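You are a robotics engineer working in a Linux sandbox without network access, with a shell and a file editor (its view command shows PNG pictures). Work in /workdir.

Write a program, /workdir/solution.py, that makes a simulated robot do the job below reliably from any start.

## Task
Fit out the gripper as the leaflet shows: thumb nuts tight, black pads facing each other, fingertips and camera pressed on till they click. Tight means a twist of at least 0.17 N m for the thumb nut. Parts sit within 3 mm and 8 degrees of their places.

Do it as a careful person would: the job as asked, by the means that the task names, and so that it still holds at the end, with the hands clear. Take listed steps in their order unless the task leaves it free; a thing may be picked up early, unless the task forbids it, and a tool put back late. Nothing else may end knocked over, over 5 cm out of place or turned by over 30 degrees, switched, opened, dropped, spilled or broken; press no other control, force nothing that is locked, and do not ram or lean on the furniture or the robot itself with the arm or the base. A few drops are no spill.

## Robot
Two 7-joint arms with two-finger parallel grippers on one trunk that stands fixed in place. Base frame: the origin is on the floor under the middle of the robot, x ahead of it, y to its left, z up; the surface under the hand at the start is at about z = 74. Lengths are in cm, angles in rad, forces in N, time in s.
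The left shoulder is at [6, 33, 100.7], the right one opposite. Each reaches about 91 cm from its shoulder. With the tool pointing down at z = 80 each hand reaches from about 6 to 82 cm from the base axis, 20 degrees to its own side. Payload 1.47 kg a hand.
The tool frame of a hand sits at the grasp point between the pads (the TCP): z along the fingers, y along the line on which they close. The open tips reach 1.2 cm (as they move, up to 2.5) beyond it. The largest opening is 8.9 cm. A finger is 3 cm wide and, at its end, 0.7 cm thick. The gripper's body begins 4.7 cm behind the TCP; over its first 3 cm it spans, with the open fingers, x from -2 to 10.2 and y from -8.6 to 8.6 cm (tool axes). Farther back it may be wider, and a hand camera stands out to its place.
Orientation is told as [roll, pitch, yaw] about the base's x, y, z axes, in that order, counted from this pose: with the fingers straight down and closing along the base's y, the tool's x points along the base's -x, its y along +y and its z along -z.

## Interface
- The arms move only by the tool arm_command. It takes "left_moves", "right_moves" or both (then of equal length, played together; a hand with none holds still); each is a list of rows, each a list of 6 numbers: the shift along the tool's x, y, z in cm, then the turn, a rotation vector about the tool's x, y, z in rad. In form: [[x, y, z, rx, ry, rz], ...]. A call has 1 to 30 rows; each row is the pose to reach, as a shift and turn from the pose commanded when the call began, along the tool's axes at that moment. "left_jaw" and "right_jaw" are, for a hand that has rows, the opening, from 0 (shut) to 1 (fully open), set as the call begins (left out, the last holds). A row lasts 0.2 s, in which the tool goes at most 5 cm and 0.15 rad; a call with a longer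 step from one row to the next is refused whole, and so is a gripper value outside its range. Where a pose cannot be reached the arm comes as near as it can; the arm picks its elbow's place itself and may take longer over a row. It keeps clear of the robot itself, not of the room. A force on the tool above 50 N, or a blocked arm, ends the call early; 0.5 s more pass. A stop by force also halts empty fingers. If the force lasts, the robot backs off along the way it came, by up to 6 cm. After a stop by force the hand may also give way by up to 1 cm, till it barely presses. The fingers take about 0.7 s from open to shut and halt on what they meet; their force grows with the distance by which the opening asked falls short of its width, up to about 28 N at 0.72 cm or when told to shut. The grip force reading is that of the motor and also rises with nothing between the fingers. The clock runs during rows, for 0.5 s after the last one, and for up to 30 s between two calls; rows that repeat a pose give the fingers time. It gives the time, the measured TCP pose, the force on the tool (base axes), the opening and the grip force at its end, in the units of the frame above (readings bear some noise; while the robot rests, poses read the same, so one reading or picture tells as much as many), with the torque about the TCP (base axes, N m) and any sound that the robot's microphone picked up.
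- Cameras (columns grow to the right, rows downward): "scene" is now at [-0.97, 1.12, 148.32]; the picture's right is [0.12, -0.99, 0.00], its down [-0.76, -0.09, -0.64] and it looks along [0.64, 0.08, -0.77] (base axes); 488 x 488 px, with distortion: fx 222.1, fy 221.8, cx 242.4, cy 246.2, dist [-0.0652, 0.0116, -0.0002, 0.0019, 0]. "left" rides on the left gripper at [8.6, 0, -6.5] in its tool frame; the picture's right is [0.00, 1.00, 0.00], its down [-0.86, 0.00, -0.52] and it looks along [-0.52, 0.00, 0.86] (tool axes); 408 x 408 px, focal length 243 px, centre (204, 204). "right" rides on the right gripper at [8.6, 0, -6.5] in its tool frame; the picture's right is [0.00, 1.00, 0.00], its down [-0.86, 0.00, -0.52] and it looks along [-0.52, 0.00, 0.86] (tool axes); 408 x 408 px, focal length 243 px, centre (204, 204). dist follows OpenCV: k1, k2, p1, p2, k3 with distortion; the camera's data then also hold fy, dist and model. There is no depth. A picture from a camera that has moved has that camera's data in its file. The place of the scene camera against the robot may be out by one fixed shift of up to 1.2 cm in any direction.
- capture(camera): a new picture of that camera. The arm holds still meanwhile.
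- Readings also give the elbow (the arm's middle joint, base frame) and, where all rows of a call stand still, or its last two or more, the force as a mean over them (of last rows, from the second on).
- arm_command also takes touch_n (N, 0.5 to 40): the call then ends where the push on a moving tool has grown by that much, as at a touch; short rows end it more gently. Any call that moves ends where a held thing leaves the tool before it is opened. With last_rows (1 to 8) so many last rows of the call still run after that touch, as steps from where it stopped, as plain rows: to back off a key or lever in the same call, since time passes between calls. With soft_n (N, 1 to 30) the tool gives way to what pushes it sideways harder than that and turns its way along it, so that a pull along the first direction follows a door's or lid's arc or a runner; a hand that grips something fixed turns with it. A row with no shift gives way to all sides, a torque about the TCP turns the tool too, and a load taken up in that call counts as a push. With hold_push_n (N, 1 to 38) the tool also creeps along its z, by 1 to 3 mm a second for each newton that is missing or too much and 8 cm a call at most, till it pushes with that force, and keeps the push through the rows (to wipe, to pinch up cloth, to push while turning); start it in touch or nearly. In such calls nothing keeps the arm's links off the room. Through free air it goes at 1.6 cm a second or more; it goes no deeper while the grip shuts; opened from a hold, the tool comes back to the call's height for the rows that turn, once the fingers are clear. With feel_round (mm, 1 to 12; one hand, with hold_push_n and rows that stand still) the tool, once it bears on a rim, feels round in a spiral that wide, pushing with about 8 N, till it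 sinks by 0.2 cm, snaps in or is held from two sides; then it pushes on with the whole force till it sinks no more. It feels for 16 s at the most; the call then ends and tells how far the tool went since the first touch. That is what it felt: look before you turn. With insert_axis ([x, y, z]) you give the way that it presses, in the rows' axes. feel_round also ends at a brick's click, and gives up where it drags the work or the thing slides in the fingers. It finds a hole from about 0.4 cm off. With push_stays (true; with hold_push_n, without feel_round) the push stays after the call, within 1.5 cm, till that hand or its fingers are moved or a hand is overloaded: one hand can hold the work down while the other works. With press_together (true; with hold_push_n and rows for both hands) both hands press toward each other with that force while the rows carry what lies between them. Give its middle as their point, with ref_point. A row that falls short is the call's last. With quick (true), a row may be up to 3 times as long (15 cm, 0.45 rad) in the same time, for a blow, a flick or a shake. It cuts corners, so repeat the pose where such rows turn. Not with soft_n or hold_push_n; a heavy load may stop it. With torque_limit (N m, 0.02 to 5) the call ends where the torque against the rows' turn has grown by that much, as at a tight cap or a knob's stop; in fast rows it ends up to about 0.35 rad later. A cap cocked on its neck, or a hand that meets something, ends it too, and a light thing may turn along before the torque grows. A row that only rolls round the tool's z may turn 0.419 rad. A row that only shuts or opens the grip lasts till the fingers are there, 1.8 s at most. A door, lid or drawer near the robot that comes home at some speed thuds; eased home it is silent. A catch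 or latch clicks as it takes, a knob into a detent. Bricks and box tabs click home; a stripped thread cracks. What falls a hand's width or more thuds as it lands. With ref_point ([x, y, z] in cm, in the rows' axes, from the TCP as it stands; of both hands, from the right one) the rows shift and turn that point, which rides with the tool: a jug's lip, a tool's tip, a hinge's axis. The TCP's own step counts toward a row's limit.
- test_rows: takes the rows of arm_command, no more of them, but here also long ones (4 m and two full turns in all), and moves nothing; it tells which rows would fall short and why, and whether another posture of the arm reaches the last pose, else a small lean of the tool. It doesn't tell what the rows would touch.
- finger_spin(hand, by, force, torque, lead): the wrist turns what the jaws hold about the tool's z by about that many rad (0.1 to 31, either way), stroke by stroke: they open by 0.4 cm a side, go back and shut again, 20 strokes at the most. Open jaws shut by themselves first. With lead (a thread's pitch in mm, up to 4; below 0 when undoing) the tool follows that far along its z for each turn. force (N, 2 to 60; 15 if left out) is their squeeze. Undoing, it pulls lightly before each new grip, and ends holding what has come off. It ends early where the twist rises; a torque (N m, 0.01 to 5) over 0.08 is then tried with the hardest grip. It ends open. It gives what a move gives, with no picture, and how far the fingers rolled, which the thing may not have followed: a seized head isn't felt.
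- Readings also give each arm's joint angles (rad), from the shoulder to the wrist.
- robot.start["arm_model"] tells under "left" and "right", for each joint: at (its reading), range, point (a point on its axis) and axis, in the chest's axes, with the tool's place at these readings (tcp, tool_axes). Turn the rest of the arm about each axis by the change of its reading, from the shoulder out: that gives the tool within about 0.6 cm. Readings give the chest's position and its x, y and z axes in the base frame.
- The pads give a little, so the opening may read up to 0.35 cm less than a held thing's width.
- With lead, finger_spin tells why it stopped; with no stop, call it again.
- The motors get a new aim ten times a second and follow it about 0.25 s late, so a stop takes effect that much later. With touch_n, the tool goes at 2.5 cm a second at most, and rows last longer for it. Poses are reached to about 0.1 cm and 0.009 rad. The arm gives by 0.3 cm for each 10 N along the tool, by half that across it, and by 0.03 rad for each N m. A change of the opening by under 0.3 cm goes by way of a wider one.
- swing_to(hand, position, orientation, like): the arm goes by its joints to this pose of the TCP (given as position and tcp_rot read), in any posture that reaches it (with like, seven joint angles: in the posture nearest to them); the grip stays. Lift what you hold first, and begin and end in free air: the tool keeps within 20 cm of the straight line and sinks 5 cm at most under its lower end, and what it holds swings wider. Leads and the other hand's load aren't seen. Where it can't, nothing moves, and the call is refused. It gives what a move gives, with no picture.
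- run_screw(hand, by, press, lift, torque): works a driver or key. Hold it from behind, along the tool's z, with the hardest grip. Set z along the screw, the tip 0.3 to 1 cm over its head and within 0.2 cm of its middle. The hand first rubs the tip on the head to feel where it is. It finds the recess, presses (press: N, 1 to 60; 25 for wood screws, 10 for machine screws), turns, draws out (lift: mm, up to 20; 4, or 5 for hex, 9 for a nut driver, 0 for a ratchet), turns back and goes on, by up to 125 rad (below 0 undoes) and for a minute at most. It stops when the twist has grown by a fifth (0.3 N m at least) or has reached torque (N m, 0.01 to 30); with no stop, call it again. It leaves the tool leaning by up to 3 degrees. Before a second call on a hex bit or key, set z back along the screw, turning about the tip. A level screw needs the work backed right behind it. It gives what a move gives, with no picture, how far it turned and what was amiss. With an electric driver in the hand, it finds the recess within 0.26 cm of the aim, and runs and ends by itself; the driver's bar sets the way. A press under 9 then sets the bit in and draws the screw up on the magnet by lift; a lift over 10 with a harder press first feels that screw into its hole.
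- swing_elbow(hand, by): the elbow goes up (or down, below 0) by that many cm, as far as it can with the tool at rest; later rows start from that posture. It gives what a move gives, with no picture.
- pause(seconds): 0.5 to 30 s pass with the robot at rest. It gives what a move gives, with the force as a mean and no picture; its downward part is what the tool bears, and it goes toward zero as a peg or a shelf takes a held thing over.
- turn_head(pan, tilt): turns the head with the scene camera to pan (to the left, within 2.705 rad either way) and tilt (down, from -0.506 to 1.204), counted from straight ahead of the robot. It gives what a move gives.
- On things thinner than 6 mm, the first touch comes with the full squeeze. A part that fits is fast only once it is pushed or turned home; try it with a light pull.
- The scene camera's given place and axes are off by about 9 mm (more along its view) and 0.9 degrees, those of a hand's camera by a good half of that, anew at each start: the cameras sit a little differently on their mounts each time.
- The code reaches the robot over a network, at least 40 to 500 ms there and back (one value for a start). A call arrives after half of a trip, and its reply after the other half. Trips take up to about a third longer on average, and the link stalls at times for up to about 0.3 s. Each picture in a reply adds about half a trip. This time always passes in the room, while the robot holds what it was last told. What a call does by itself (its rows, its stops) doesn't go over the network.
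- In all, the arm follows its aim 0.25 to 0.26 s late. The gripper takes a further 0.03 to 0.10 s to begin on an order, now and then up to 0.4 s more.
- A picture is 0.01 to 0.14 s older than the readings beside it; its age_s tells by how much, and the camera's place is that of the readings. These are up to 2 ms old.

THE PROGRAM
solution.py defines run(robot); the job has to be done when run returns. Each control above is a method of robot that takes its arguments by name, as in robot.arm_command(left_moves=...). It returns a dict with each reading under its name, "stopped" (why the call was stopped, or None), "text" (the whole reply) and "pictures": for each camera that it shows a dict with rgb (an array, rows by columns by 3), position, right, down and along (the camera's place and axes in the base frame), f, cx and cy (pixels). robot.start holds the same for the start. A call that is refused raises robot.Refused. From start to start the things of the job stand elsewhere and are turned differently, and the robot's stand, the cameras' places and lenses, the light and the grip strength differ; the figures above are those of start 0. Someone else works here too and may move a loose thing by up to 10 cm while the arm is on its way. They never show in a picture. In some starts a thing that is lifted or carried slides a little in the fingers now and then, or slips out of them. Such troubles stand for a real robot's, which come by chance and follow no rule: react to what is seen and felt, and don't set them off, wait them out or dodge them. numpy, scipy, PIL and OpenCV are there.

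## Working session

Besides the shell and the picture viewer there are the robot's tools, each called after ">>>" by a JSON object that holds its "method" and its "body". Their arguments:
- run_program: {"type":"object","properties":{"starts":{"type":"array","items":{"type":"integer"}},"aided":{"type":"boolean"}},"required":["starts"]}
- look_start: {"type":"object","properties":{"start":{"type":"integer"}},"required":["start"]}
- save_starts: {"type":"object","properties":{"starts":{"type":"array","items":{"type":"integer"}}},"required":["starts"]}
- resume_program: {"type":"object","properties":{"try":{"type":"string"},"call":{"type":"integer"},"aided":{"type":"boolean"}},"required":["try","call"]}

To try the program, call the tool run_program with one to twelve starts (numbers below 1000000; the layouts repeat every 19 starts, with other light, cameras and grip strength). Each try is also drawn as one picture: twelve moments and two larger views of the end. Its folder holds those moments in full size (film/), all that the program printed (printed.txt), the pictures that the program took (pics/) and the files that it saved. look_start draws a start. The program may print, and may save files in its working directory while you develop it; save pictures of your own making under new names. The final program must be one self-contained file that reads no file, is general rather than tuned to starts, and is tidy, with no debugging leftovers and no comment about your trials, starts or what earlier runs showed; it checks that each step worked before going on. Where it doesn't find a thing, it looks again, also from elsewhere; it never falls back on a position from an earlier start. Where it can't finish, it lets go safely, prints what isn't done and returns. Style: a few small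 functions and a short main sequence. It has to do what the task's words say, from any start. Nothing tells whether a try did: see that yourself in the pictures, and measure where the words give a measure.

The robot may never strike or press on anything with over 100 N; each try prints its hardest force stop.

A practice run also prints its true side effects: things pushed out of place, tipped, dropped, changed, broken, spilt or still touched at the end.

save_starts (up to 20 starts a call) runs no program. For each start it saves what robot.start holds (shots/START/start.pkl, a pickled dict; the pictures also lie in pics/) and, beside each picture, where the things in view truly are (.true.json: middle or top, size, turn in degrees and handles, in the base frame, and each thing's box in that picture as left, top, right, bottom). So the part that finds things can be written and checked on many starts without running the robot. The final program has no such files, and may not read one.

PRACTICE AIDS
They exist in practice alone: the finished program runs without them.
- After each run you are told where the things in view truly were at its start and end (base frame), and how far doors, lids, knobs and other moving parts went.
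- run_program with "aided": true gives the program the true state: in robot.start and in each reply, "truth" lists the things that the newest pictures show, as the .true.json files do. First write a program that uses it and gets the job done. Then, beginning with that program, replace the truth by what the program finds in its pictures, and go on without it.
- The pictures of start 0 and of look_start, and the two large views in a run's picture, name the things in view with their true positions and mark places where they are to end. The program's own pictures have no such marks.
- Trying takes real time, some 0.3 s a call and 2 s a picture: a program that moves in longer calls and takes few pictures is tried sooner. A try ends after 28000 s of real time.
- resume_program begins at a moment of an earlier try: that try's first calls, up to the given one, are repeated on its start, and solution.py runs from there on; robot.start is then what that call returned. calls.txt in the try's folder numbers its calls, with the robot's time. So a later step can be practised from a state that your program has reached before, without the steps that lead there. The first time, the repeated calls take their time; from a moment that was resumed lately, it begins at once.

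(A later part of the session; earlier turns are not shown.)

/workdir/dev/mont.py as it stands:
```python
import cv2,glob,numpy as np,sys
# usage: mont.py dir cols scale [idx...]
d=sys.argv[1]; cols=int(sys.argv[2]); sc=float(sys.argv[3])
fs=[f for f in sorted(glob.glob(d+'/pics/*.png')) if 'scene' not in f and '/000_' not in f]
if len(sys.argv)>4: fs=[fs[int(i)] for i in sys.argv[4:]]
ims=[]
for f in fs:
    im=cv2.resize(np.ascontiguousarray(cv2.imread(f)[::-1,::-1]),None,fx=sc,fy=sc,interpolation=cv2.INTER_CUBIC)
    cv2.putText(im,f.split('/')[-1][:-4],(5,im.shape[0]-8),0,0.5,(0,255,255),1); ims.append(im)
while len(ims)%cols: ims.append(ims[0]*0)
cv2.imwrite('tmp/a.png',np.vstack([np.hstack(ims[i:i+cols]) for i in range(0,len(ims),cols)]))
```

>>> {"method": "run_program", "body": {"starts": [16], "aided": true}}

```text
start 16: the program ran to its end; ended at 98 s after 90 calls; force stops 0; side effects: none; picture: runs/005_start16/film.png
truly, at the start (base frame, cm): camera plate middle [51.1, 20.2, 74.8], turned -178.0 degrees; gripper body middle [68.9, 30.3, 78.1], turned -160.0 degrees; gripper finger middle [71.6, -13.0, 77.6], turned 95.0 degrees; gripper finger middle [57.3, -29.8, 77.6], turned -76.0 degrees; thumb nut middle [56.0, 6.6, 74.7], turned 111.0 degrees; fingertip middle [46.8, -24.1, 75.4], turned 157.0 degrees; thumb nut middle [64.7, -13.5, 74.7], turned -42.0 degrees; fingertip middle [52.9, -7.4, 75.4], turned 24.0 degrees; wrist camera middle [44.7, -12.2, 75.4], turned -38.0 degrees; plate rest middle [58.8, 18.5, 74.7], turned -90.0 degrees
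truly, at the end (base frame, cm): camera plate middle [51.1, 20.2, 74.8], turned -178.0 degrees; gripper body middle [68.9, 30.3, 78.1], turned -160.0 degrees; gripper finger middle [71.6, -13.0, 77.6], turned 95.0 degrees; gripper finger middle [57.3, -29.8, 77.6], turned -76.0 degrees; thumb nut middle [56.0, 6.6, 74.7], turned 111.0 degrees; fingertip middle [46.8, -24.1, 75.4], turned 157.0 degrees; thumb nut middle [64.7, -13.5, 74.7], turned -42.0 degrees; fingertip middle [52.9, -7.4, 75.4], turned 24.0 degrees; wrist camera middle [44.7, -12.2, 75.4], turned -38.0 degrees; plate rest middle [58.8, 18.5, 74.7], turned -90.0 degrees; gripper leaflet middle [90.7, 1.0, 87.3], turned -90.0 degrees
sition: [-0.0, -0.0, 100.7]
chest axes: [[1.0, 0.0, 0.0], [0.0, 1.0, 0.0], [0.0, 0.0, 1.0]]
head pan, tilt: [0.03, 0.892]
hardest press of base, trunk or arm so far: 32 N
stops so far: 1
finger right [ 57.14 -29.13  85.92] [59.45, -29.43, 88.09] [0.08, 0.321, 0.711] [-0.646, 1.581, 1.939, 1.389, -1.541, 2.248, -3.054] [32.21, -46.7, 102.45]
time: 94.8
left_position: [45.03, 25.04, 100.02]
left_tcp_rot: [0.004, 0.0, 3.137]
left_force: [0.3, 0.3, -0.6]
left_torque: [-0.02, -0.02, 0.02]
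left_gripper_width: 8.86
left_finger_force: 0.0
left_joint angles: [0.578, -0.276, -0.342, 2.213, -0.094, 1.19, 0.278]
left_elbow: [4.41, 35.9, 130.18]
right_position: [59.45, -29.43, 88.09]
right_tcp_rot: [0.08, 0.321, 0.711]
right_force: [0.5, 0.7, -0.1]
right_torque: [-0.01, 0.05, 0.01]
right_gripper_width: 8.89
right_finger_force: 0.1
right_joint angles: [-0.646, 1.581, 1.939, 1.389, -1.541, 2.248, -3.054]
right_elbow: [32.21, -46.7, 102.45]
right hand out of reach, approached as far as the arm can: row 1 (row 1: joint 7 at its end (1 is at the shoulder); short by 0.1 cm and 0.122 rad)
right joints allow a turn about the tool's z of: [6.109, 0.0]
chest position: [-0.0, -0.0, 100.7]
chest axes: [[1.0, 0.0, 0.0], [0.0, 1.0, 0.0], [0.0, 0.0, 1.0]]
head pan, tilt: [0.03, 0.892]
hardest press of base, trunk or arm so far: 32 N
stops so far: 1
finger right [ 56.6  -26.9   84.49] [59.45, -29.43, 88.09] [0.08, 0.321, 0.711] [-0.646, 1.581, 1.939, 1.389, -1.541, 2.248, -3.054] [32.21, -46.7, 102.45]
time: 97.2
left_position: [45.03, 25.04, 100.02]
left_tcp_rot: [0.004, 0.0, 3.137]
left_force: [-0.2, 0.5, 0.4]
left_torque: [0.01, 0.05, 0.02]
left_gripper_width: 8.86
left_finger_force: 0.1
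left_joint angles: [0.578, -0.276, -0.342, 2.213, -0.094, 1.19, 0.278]
left_elbow: [4.41, 35.9, 130.18]
right_position: [59.45, -29.43, 88.09]
right_tcp_rot: [0.08, 0.321, 0.711]
right_force: [-0.4, -0.6, 0.3]
right_torque: [-0.01, -0.01, -0.01]
right_gripper_width: 8.89
right_finger_force: 0.0
right_joint angles: [-0.646, 1.581, 1.939, 1.389, -1.541, 2.248, -3.054]
right_elbow: [32.21, -46.7, 102.45]
right hand out of reach, approached as far as the arm can: row 1 (row 1: joint 7 at its end (1 is at the shoulder); short by 0.3 cm and 0.122 rad)
right joints allow a turn about the tool's z of: [6.109, 0.0]
chest position: [-0.0, -0.0, 100.7]
chest axes: [[1.0, 0.0, 0.0], [0.0, 1.0, 0.0], [0.0, 0.0, 1.0]]
head pan, tilt: [0.03, 0.892]
hardest press of base, trunk or arm so far: 32 N
stops so far: 1
```

```bash
cd /workdir; grep -E '^(stand|plate|body|tip|cam|nut|finger|stopped)' runs/005_start16/printed.txt; python3 dev/mont.py runs/005_start16 3 1.4 0 1 2 3 4 5
```

```text
stand left [61.77  0.   88.49] [61.74, -0.14, 88.54] [0.0, 0.0, 0.0] [0.649, 0.698, -0.166, 1.292, 0.117, 1.161, -2.667] [24.8, 19.74, 119.63]
stand left [67.3   0.   84.36] [64.23, -0.02, 86.6] [0.004, 0.199, 0.0] [0.508, 1.168, -0.099, 0.49, 0.178, 1.665, -2.681] [31.42, 19.35, 107.25]
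stand left [64.   -2.23 88.49] [64.1, -2.17, 88.46] [0.0, 0.003, 1.572] [0.764, 0.874, -0.407, 1.04, 0.325, 1.281, -1.168] [26.01, 16.68, 115.76]
stand left [66.23 -0.   88.49] [66.3, 0.08, 88.51] [0.004, 0.002, 3.14] [0.805, 0.969, -0.635, 0.948, 0.525, 1.358, 0.288] [26.71, 15.93, 113.75]
stand left [64.03  2.23 88.49] [64.01, 2.18, 88.53] [-0.002, -0.004, -1.577] [1.012, 0.935, -0.922, 1.19, 0.723, 1.339, 1.712] [22.7, 13.67, 115.5]
stand left [64.04  2.98 84.49] [64.07, 2.85, 84.55] [0.004, -0.356, -1.585] [0.923, 0.819, -0.768, 1.47, 1.004, 1.121, 1.415] [23.33, 16.34, 118.08]
plate left [51.   19.65 82.21] [50.97, 19.49, 82.13] [-0.002, -0.007, -1.583] [1.391, 0.51, -1.148, 2.192, 0.654, 0.838, 1.382] [13.25, 17.85, 125.36]
plate left [50.65 20.   82.21] [50.66, 19.88, 82.1] [0.003, -0.002, 3.138] [1.133, 0.318, -0.86, 2.234, 0.367, 0.731, 0.014] [14.67, 23.71, 127.25]
plate left [51.   20.35 82.21] [50.98, 20.27, 82.13] [0.004, 0.004, 1.572] [0.895, 0.265, -0.628, 2.229, 0.244, 0.716, -1.473] [15.81, 25.6, 127.64]
plate left [51.35 20.   82.21] [51.42, 19.9, 82.12] [0.0, -0.002, 0.001] [0.681, 0.246, -0.405, 2.217, 0.148, 0.702, -2.967] [16.21, 27.07, 128.26]
plate left [54.4  20.   81.37] [54.4, 20.1, 81.29] [-0.007, 0.444, 0.0] [0.417, 0.644, -0.255, 1.587, 0.239, 1.375, -3.063] [26.15, 25.35, 121.22]
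body left [67.7  30.3  89.78] [67.64, 30.32, 89.81] [-0.005, 0.004, 0.002] [-0.042, 0.564, 0.112, 1.466, -0.061, 1.117, -3.061] [25.98, 33.2, 122.67]
body left [72.24 31.52 89.18] [70.13, 31.13, 89.38] [-0.028, 0.269, 0.178] [-0.026, 1.1, 0.093, 0.529, -0.002, 1.773, -2.934] [34.42, 33.21, 109.33]
body left [69.31 29.17 89.78] [69.25, 29.15, 89.78] [0.0, 0.0, 1.927] [0.197, 0.63, -0.19, 1.37, 0.122, 1.152, -1.222] [27.24, 29.72, 121.21]
body left [71.04 24.44 88.78] [70.9, 24.3, 88.66] [-0.007, -0.46, 1.928] [0.346, 1.206, -0.316, 0.428, -0.099, 1.77, -1.03] [34.13, 24.63, 106.54]
body left [70.02 30.72 89.78] [70.89, 24.34, 88.69] [-0.005, -0.459, 1.929] [0.346, 1.204, -0.314, 0.428, -0.099, 1.77, -1.03] [34.02, 24.76, 106.46]
body left [68.49 31.43 89.78] [70.92, 24.76, 88.71] [-0.093, -0.416, 2.194] [0.34, 1.194, -0.37, 0.445, -0.016, 1.761, -0.81] [33.81, 24.97, 107.02]
body left [66.77 36.17 88.78] [66.54, 36.27, 82.61] [-0.002, -0.459, -1.22] [0.215, 0.648, -0.501, 1.679, 0.916, 1.026, 1.173] [27.45, 30.94, 121.13]
tip right [54.28 -7.4  80.99] [54.27, -7.48, 80.93] [-0.004, 0.0, 0.0] [1.114, 0.576, -0.7, 1.894, 0.482, 0.85, -2.974] [17.87, -17.02, 123.14]
tip right [52.9  -6.02 80.99] [53.01, -6.3, 80.97] [-0.004, 0.004, 1.197] [-0.538, 1.651, 1.752, 1.831, -1.606, 1.77, -3.056] [33.96, -43.42, 99.42]
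tip right [51.52 -7.4  80.99] [53.07, -6.37, 80.99] [-0.004, 0.004, 1.197] [-0.539, 1.649, 1.751, 1.829, -1.606, 1.768, -3.06] [33.96, -43.42, 99.42]
tip right [52.88 -8.78 80.99] [53.0, -6.43, 85.04] [-0.004, 0.004, 1.197] [-0.522, 1.602, 1.819, 1.805, -1.546, 1.822, -3.058] [33.8, -43.23, 100.97]
cam right [ 44.68 -13.58  80.99] [53.05, -6.45, 88.07] [-0.004, 0.004, 1.197] [-0.508, 1.548, 1.857, 1.773, -1.492, 1.85, -3.06] [34.06, -42.73, 102.75]
cam right [ 43.32 -12.2   80.99] [53.05, -6.45, 88.07] [-0.004, 0.004, 1.197] [-0.508, 1.548, 1.857, 1.773, -1.492, 1.85, -3.06] [34.06, -42.73, 102.75]
cam right [ 44.7  -10.82  80.99] [52.72, -6.59, 87.82] [-0.004, 0.002, 1.208] [-0.497, 1.62, 1.906, 1.791, -1.548, 1.911, -3.06] [34.23, -42.61, 101.06]
cam right [ 46.08 -12.2   80.99] [45.94, -12.1, 80.78] [0.005, -0.005, -0.001] [-0.815, 1.707, 1.756, 2.19, -1.58, 1.794, -1.778] [29.53, -50.89, 97.72]
nut right [ 64.53 -13.5   83.06] [64.52, -13.12, 82.9] [-0.002, 0.005, -0.002] [-0.483, 1.597, 1.782, 1.44, -1.623, 1.78, -2.19] [34.32, -41.95, 101.19]
nut right [ 64.7  -12.64  81.35] [64.54, -12.88, 81.93] [-0.002, 0.002, 0.871] [-0.492, 1.552, 1.705, 1.449, -1.571, 1.71, -3.056] [34.64, -42.49, 102.13]
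stopped stopped in row 5 (right hand): the arm was blocked (upper arm on something outside); the commanded pose is now the measured one
finger right [ 58.46 -24.1   83.52] [58.46, -24.1, 83.52] [0.0, -0.004, 0.406] [-0.909, 1.592, 1.772, 1.855, -1.538, 1.768, -2.602] [28.19, -53.0, 101.09]
finger right [ 60.41 -29.04  85.36] [60.54, -29.16, 85.35] [0.005, 0.438, 0.241] [-0.571, 1.436, 1.669, 1.164, -1.302, 2.117, -2.712] [33.03, -44.39, 105.15]
finger right [ 57.46 -30.46  85.92] [59.56, -29.45, 85.41] [0.082, 0.319, 0.712] [-0.66, 1.634, 1.923, 1.421, -1.583, 2.224, -3.06] [32.05, -47.18, 100.63]
finger right [ 57.97 -29.64  85.92] [59.45, -29.43, 88.09] [0.08, 0.321, 0.711] [-0.646, 1.581, 1.939, 1.389, -1.541, 2.248, -3.054] [32.21, -46.7, 102.45]
finger right [ 57.14 -29.13  85.92] [59.45, -29.43, 88.09] [0.08, 0.321, 0.711] [-0.646, 1.581, 1.939, 1.389, -1.541, 2.248, -3.054] [32.21, -46.7, 102.45]
finger right [ 56.6  -26.9   84.49] [59.45, -29.43, 88.09] [0.08, 0.321, 0.711] [-0.646, 1.581, 1.939, 1.389, -1.541, 2.248, -3.054] [32.21, -46.7, 102.45]
```

View /workdir/tmp/a.png

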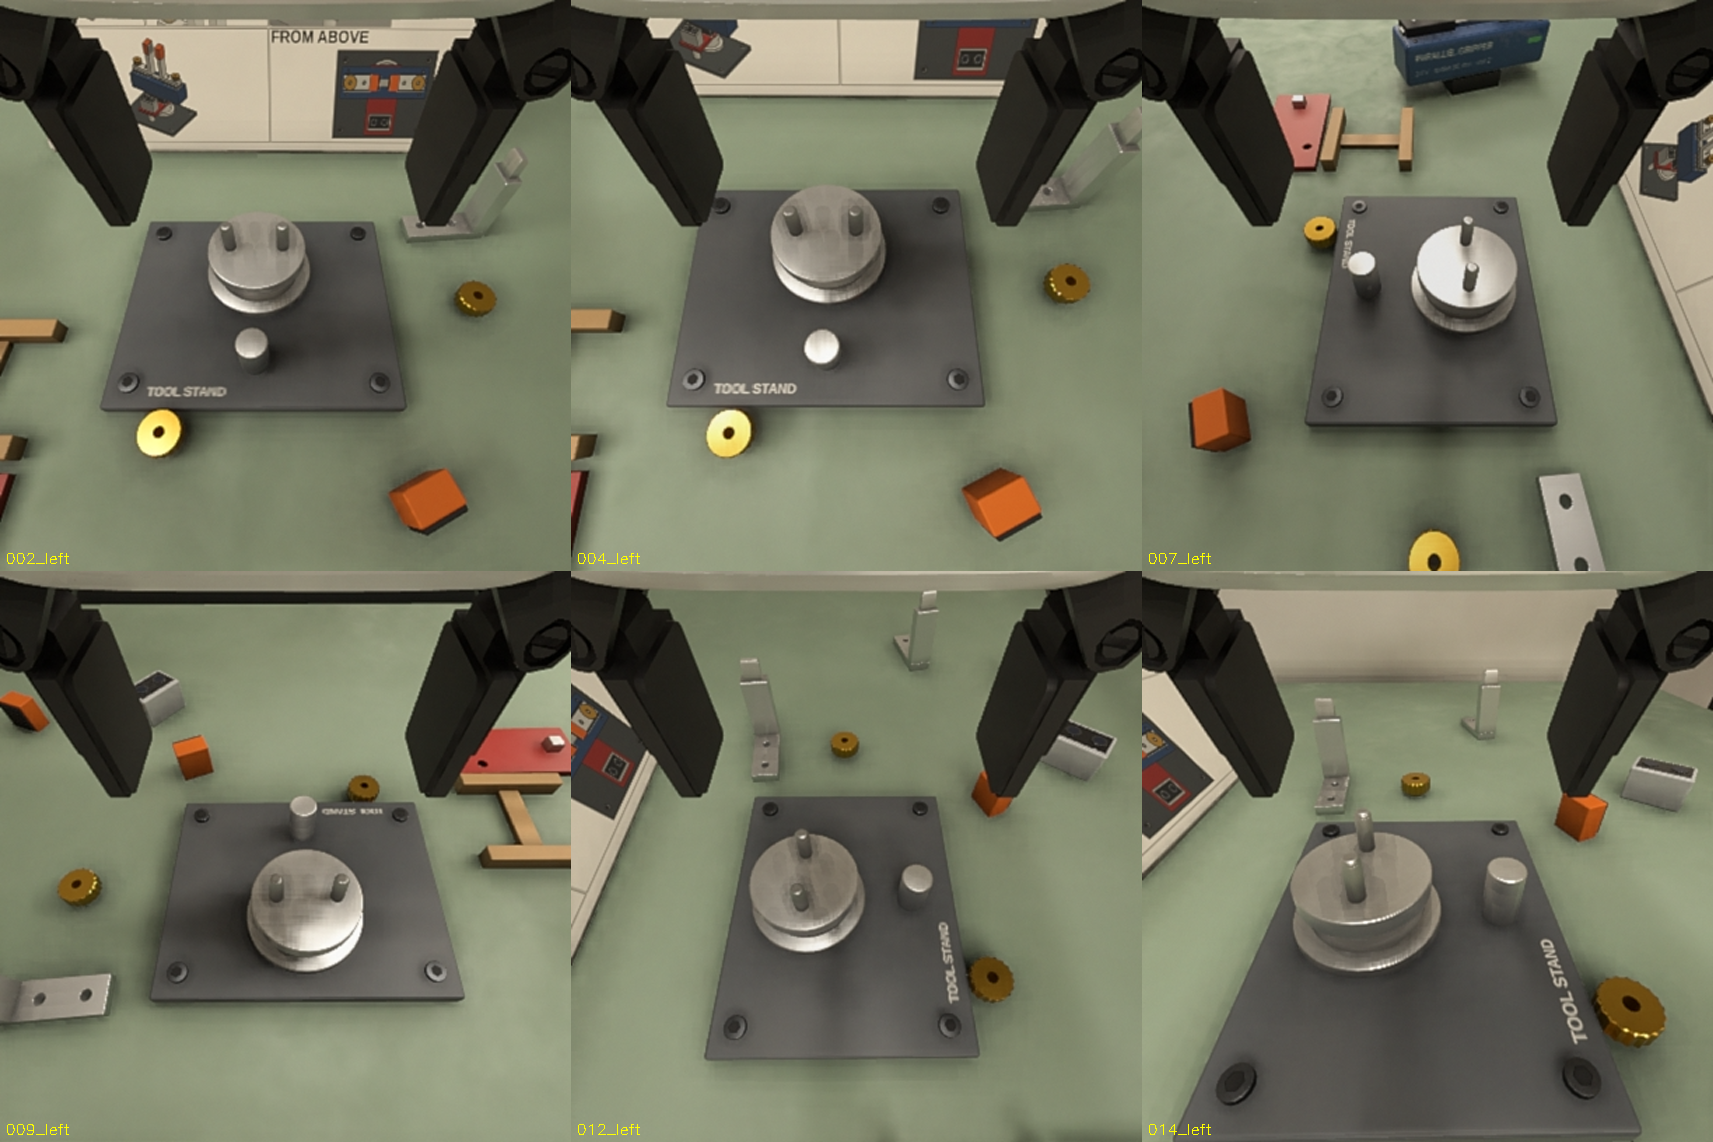

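```bash
cd /workdir; python3 dev/mont.py runs/005_start16 3 1.4 6 7 8 10 11 12; cp tmp/a.png tmp/b.png;  python3 dev/mont.py runs/005_start16 3 1.4 13 14 17 18 25 29
```

```text
(no output)
```

View /workdir/tmp/b.png

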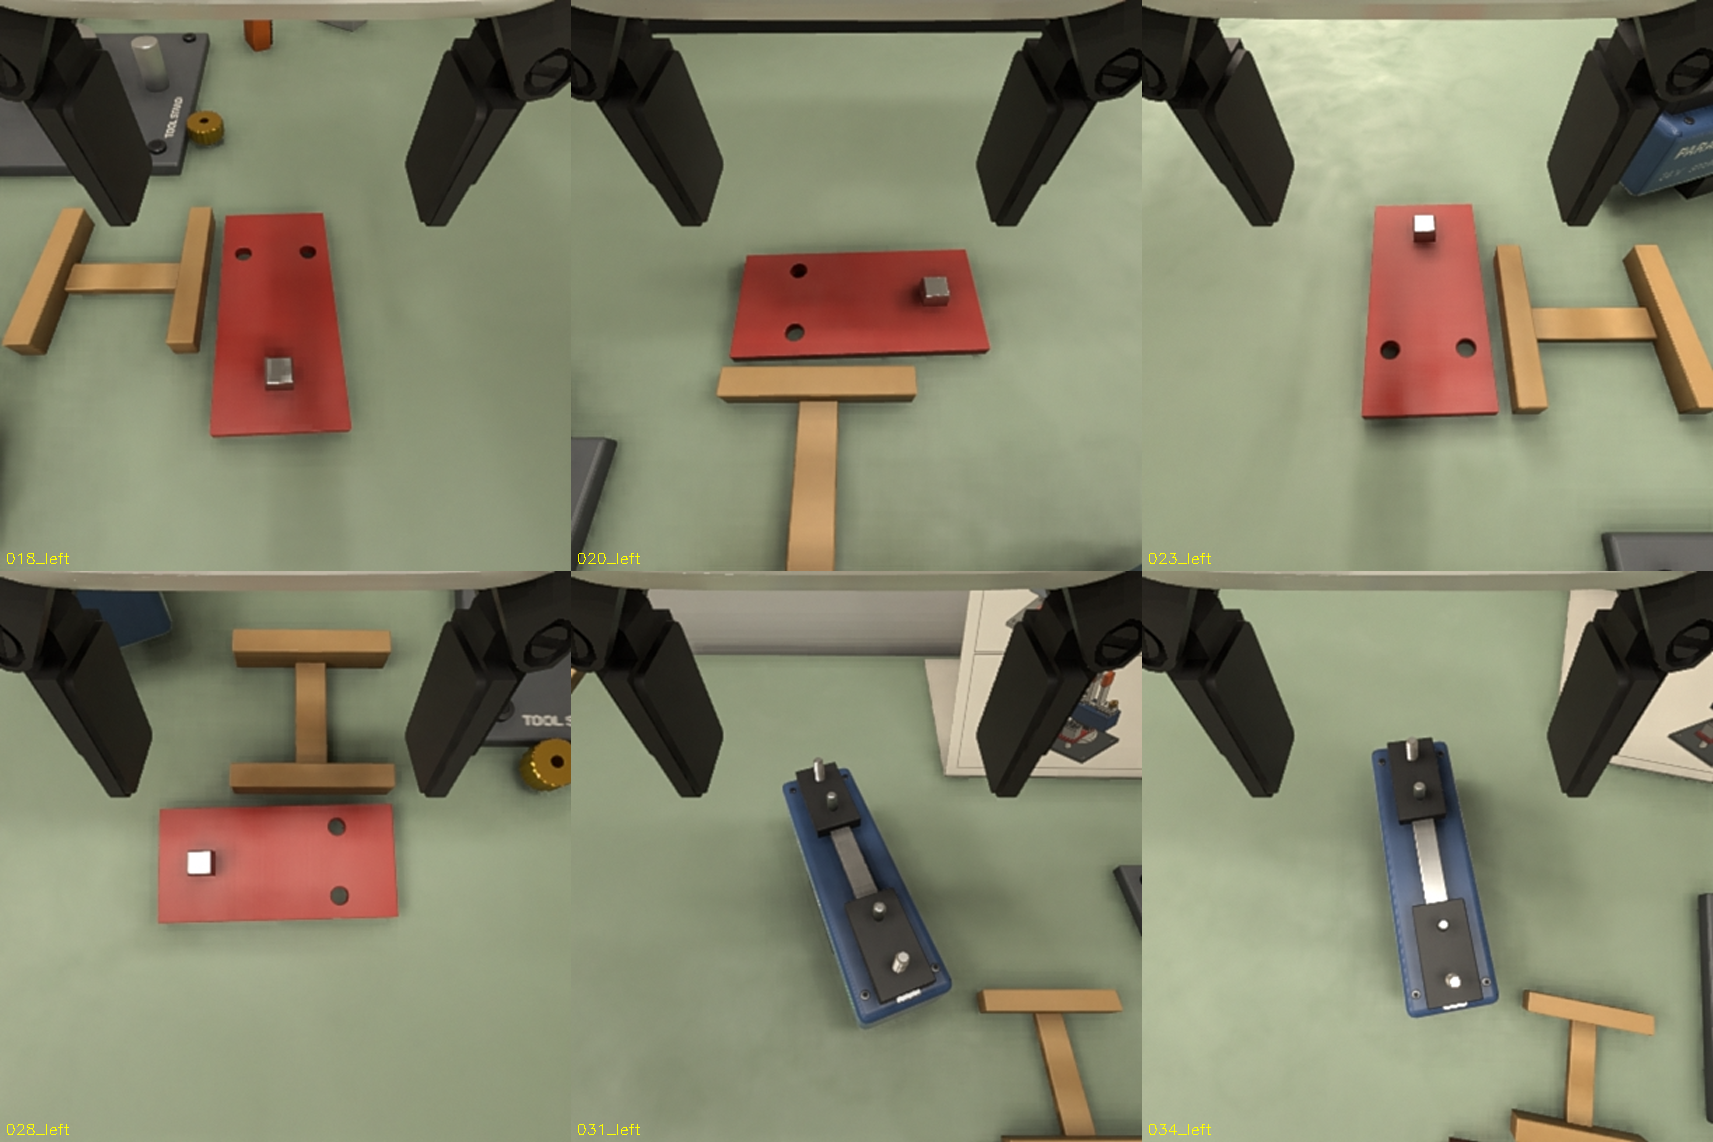

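View /workdir/tmp/a.png

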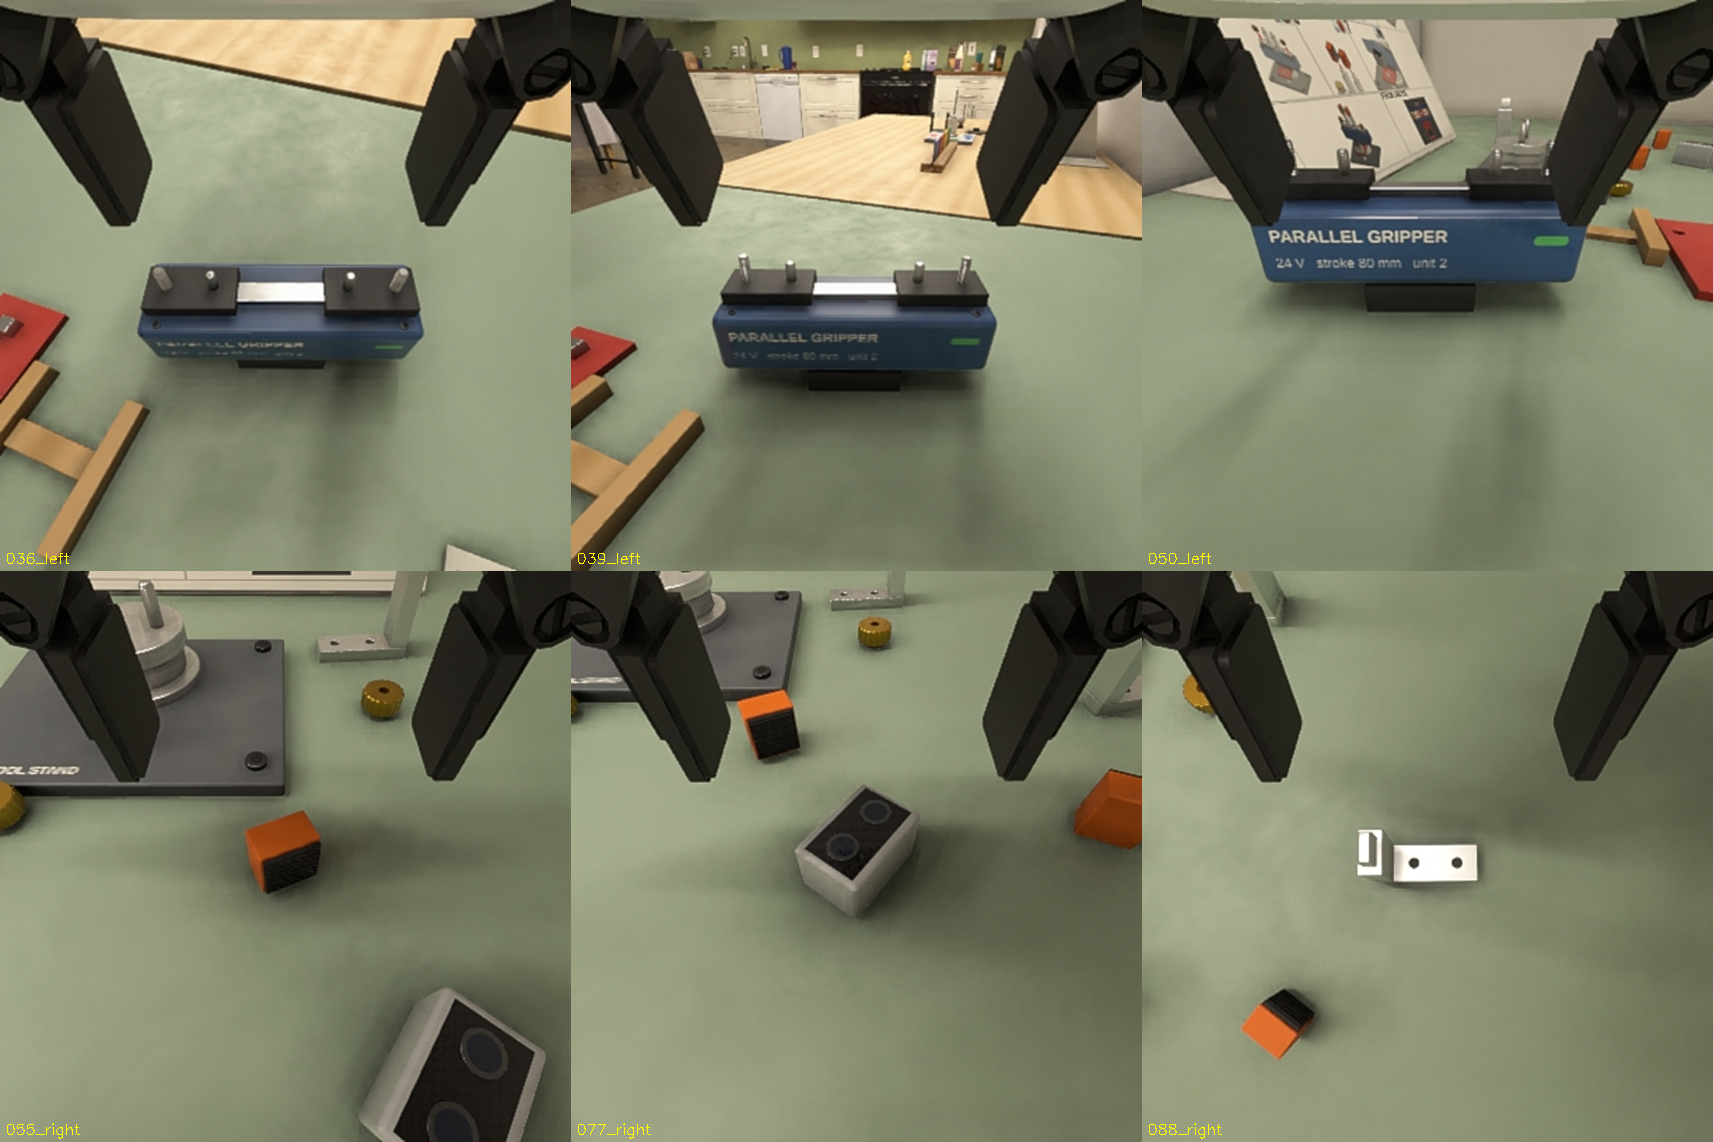

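```bash
cd /workdir; cat > dev/crop.py <<'E'
import cv2,numpy as np,sys
# crop.py cols size zoom file:u:v ...   (u,v in the 180-rotated picture)
cols=int(sys.argv[1]); S=int(sys.argv[2]); z=float(sys.argv[3]); ims=[]
for a in sys.argv[4:]:
    f,u,v=a.split(':'); im=np.ascontiguousarray(cv2.imread(f)[::-1,::-1])
    c=cv2.getRectSubPix(im,(S,S),(int(u)+.5,int(v)+.5)); ims.append(cv2.resize(c,None,fx=z,fy=z,interpolation=cv2.INTER_CUBIC))
while len(ims)%cols: ims.append(ims[0]*0)
cv2.imwrite('tmp/a.png',np.vstack([np.hstack(ims[i:i+cols]) for i in range(0,len(ims),cols)]))
E
P=runs/005_start16/pics; python3 dev/crop.py 3 120 4.5 $P/014_left.png:160:225 $P/055_right.png:205:200 $P/077_right.png:205:200 $P/088_right.png:195:205 $P/039_left.png:150:225 $P/014_left.png:345:315;  cat $P/014_left.json
```

```text
{"position": [64.17, 13.34, 87.53], "right": [0.9999, -0.0124, 0.0024], "down": [-0.0095, -0.622, 0.7829], "along": [-0.0083, -0.7829, -0.6221], "f": 242.7, "cx": 204.0, "cy": 204.0, "age_s": 0.042}
```

View /workdir/tmp/a.png

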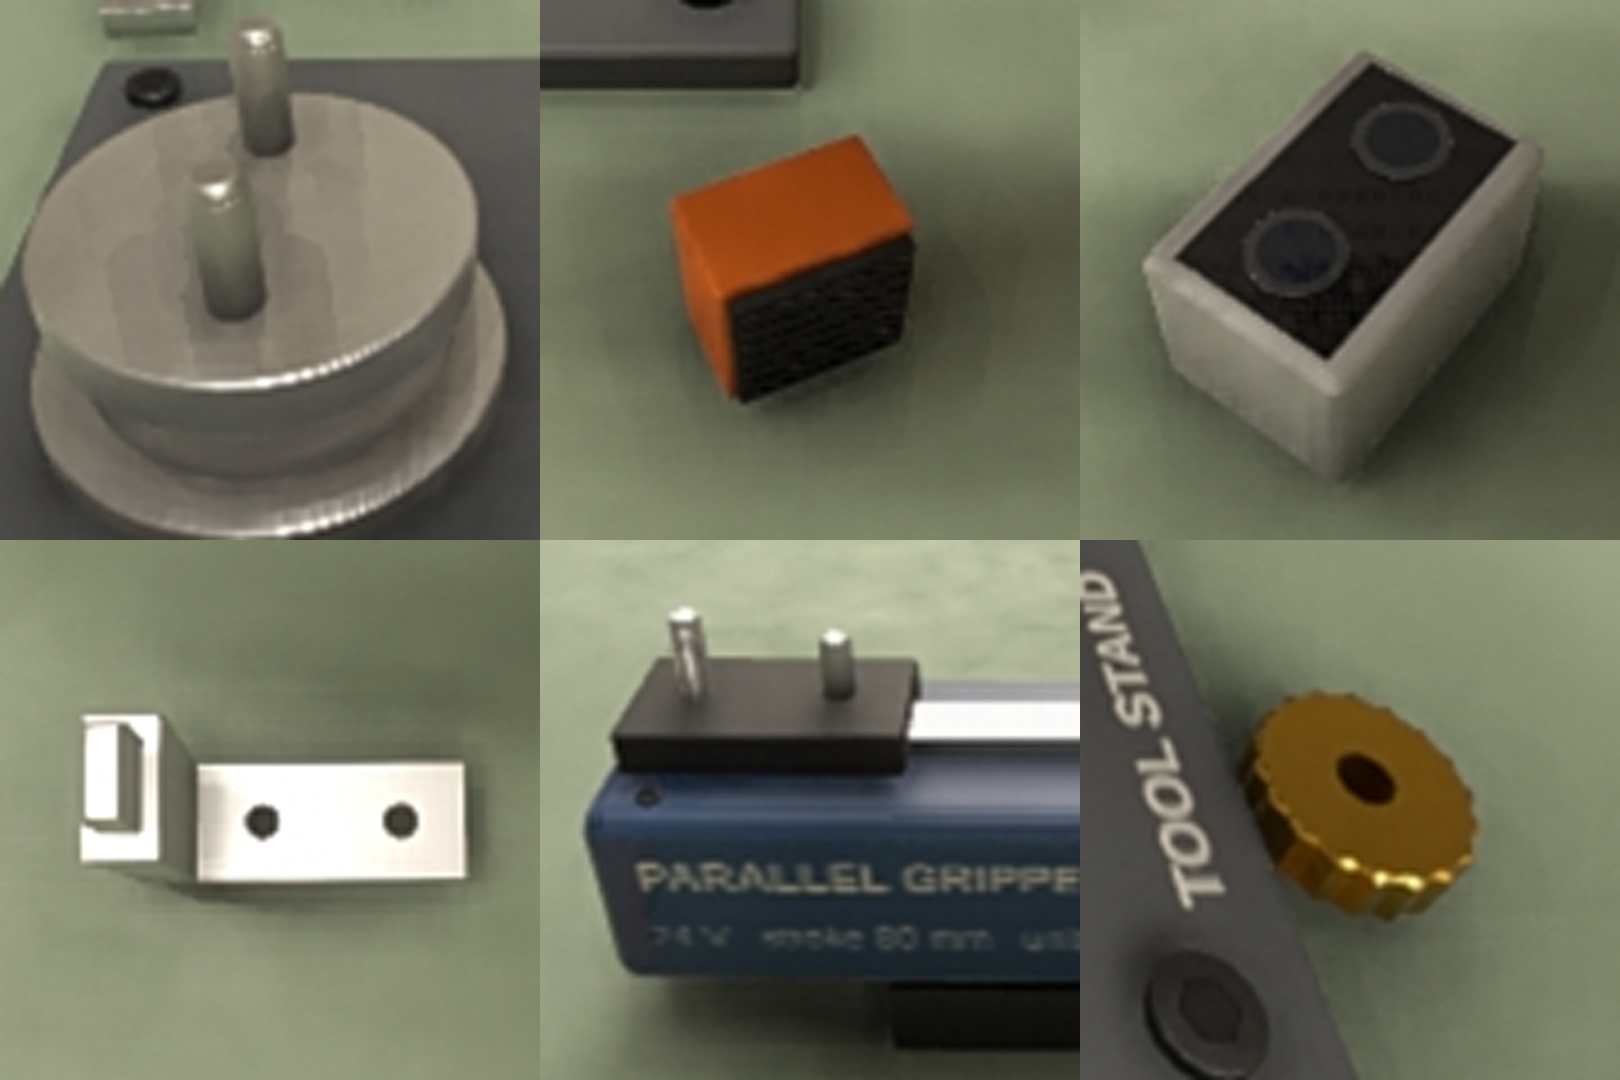

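```bash
cd /workdir; cat > dev/tri.py <<'E'
import json,numpy as np
def cam(f):
    j=json.load(open(f+'.json')); return np.array(j['position']),np.array([j['right'],j['down'],j['along']]),j['f']
def ray(f,u,v,s=1.4,ox=0,oy=0):
    C,A,F=cam(f); u=408-(u-ox)/s; v=408-(v-oy)/s
    d=A.T@np.array([(u-204)/F,(v-204)/F,1]); return C,d/np.linalg.norm(d)
def tri(*rs):
    M=sum(np.eye(3)-np.outer(d,d) for C,d in rs); b=sum((np.eye(3)-np.outer(d,d))@C for C,d in rs); return np.linalg.solve(M,b).round(2)
def onz(r,z): C,d=r; return (C+d*(z-C[2])/d[2]).round(2)
P='runs/005_start16/pics/'
if __name__=='__main__':
    a=lambda u,v:ray(P+'002_left',u,v); c=lambda u,v:ray(P+'007_left',u,v,ox=1142); d=lambda u,v:ray(P+'009_left',u,v,oy=571); e=lambda u,v:ray(P+'012_left',u,v,ox=571,oy=571)
    print('near left',tri(a(101,407),c(1345,198),d(414,803),e(979,1056)))
    print('near right',tri(a(405,407),c(1305,423),d(187,804),e(936,797)))
    print('far left',tri(a(152,222),c(1516,198),d(464,997),e(705,1058)))
    print('far right',tri(a(374,222),c(1556,423),d(150,999),e(755,797)))
    print('post',tri(a(252,342),c(1362,263),d(303,804),e(917,878)))
    print('pinL',tri(a(225,227),c(1468,219),d(343,879),e(797,888)))
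    print('pinR',tri(a(282,227),c(1472,267),d(276,879),e(802,833)))
    print('flange',tri(a(257,250),c(1467,266),d(307,901),e(804,881)))
    print('screw',tri(a(128,382),c(1359,206),d(400,815),e(949,1025)))
    print('screw',tri(a(358,233),c(1529,396),d(202,815)) , tri(a(358,233),c(1529,396),d(176,971),e(770,808)))
E
python3 dev/tri.py
```

```text
near left [57.22 10.68 73.97]
near right [57.27 -7.4  74.02]
far left [71.75 10.68 74.01]
far right [71.79 -7.38 74.05]
post [60.11  1.62 77.25]
pinL [66.73  3.41 79.32]
pinR [ 6.675e+01 -5.000e-02  7.929e+01]
flange [66.85  1.68 76.8 ]
screw [58.66  9.24 74.37]
screw [66.   -5.14 81.09] [70.33 -5.94 74.44]
```

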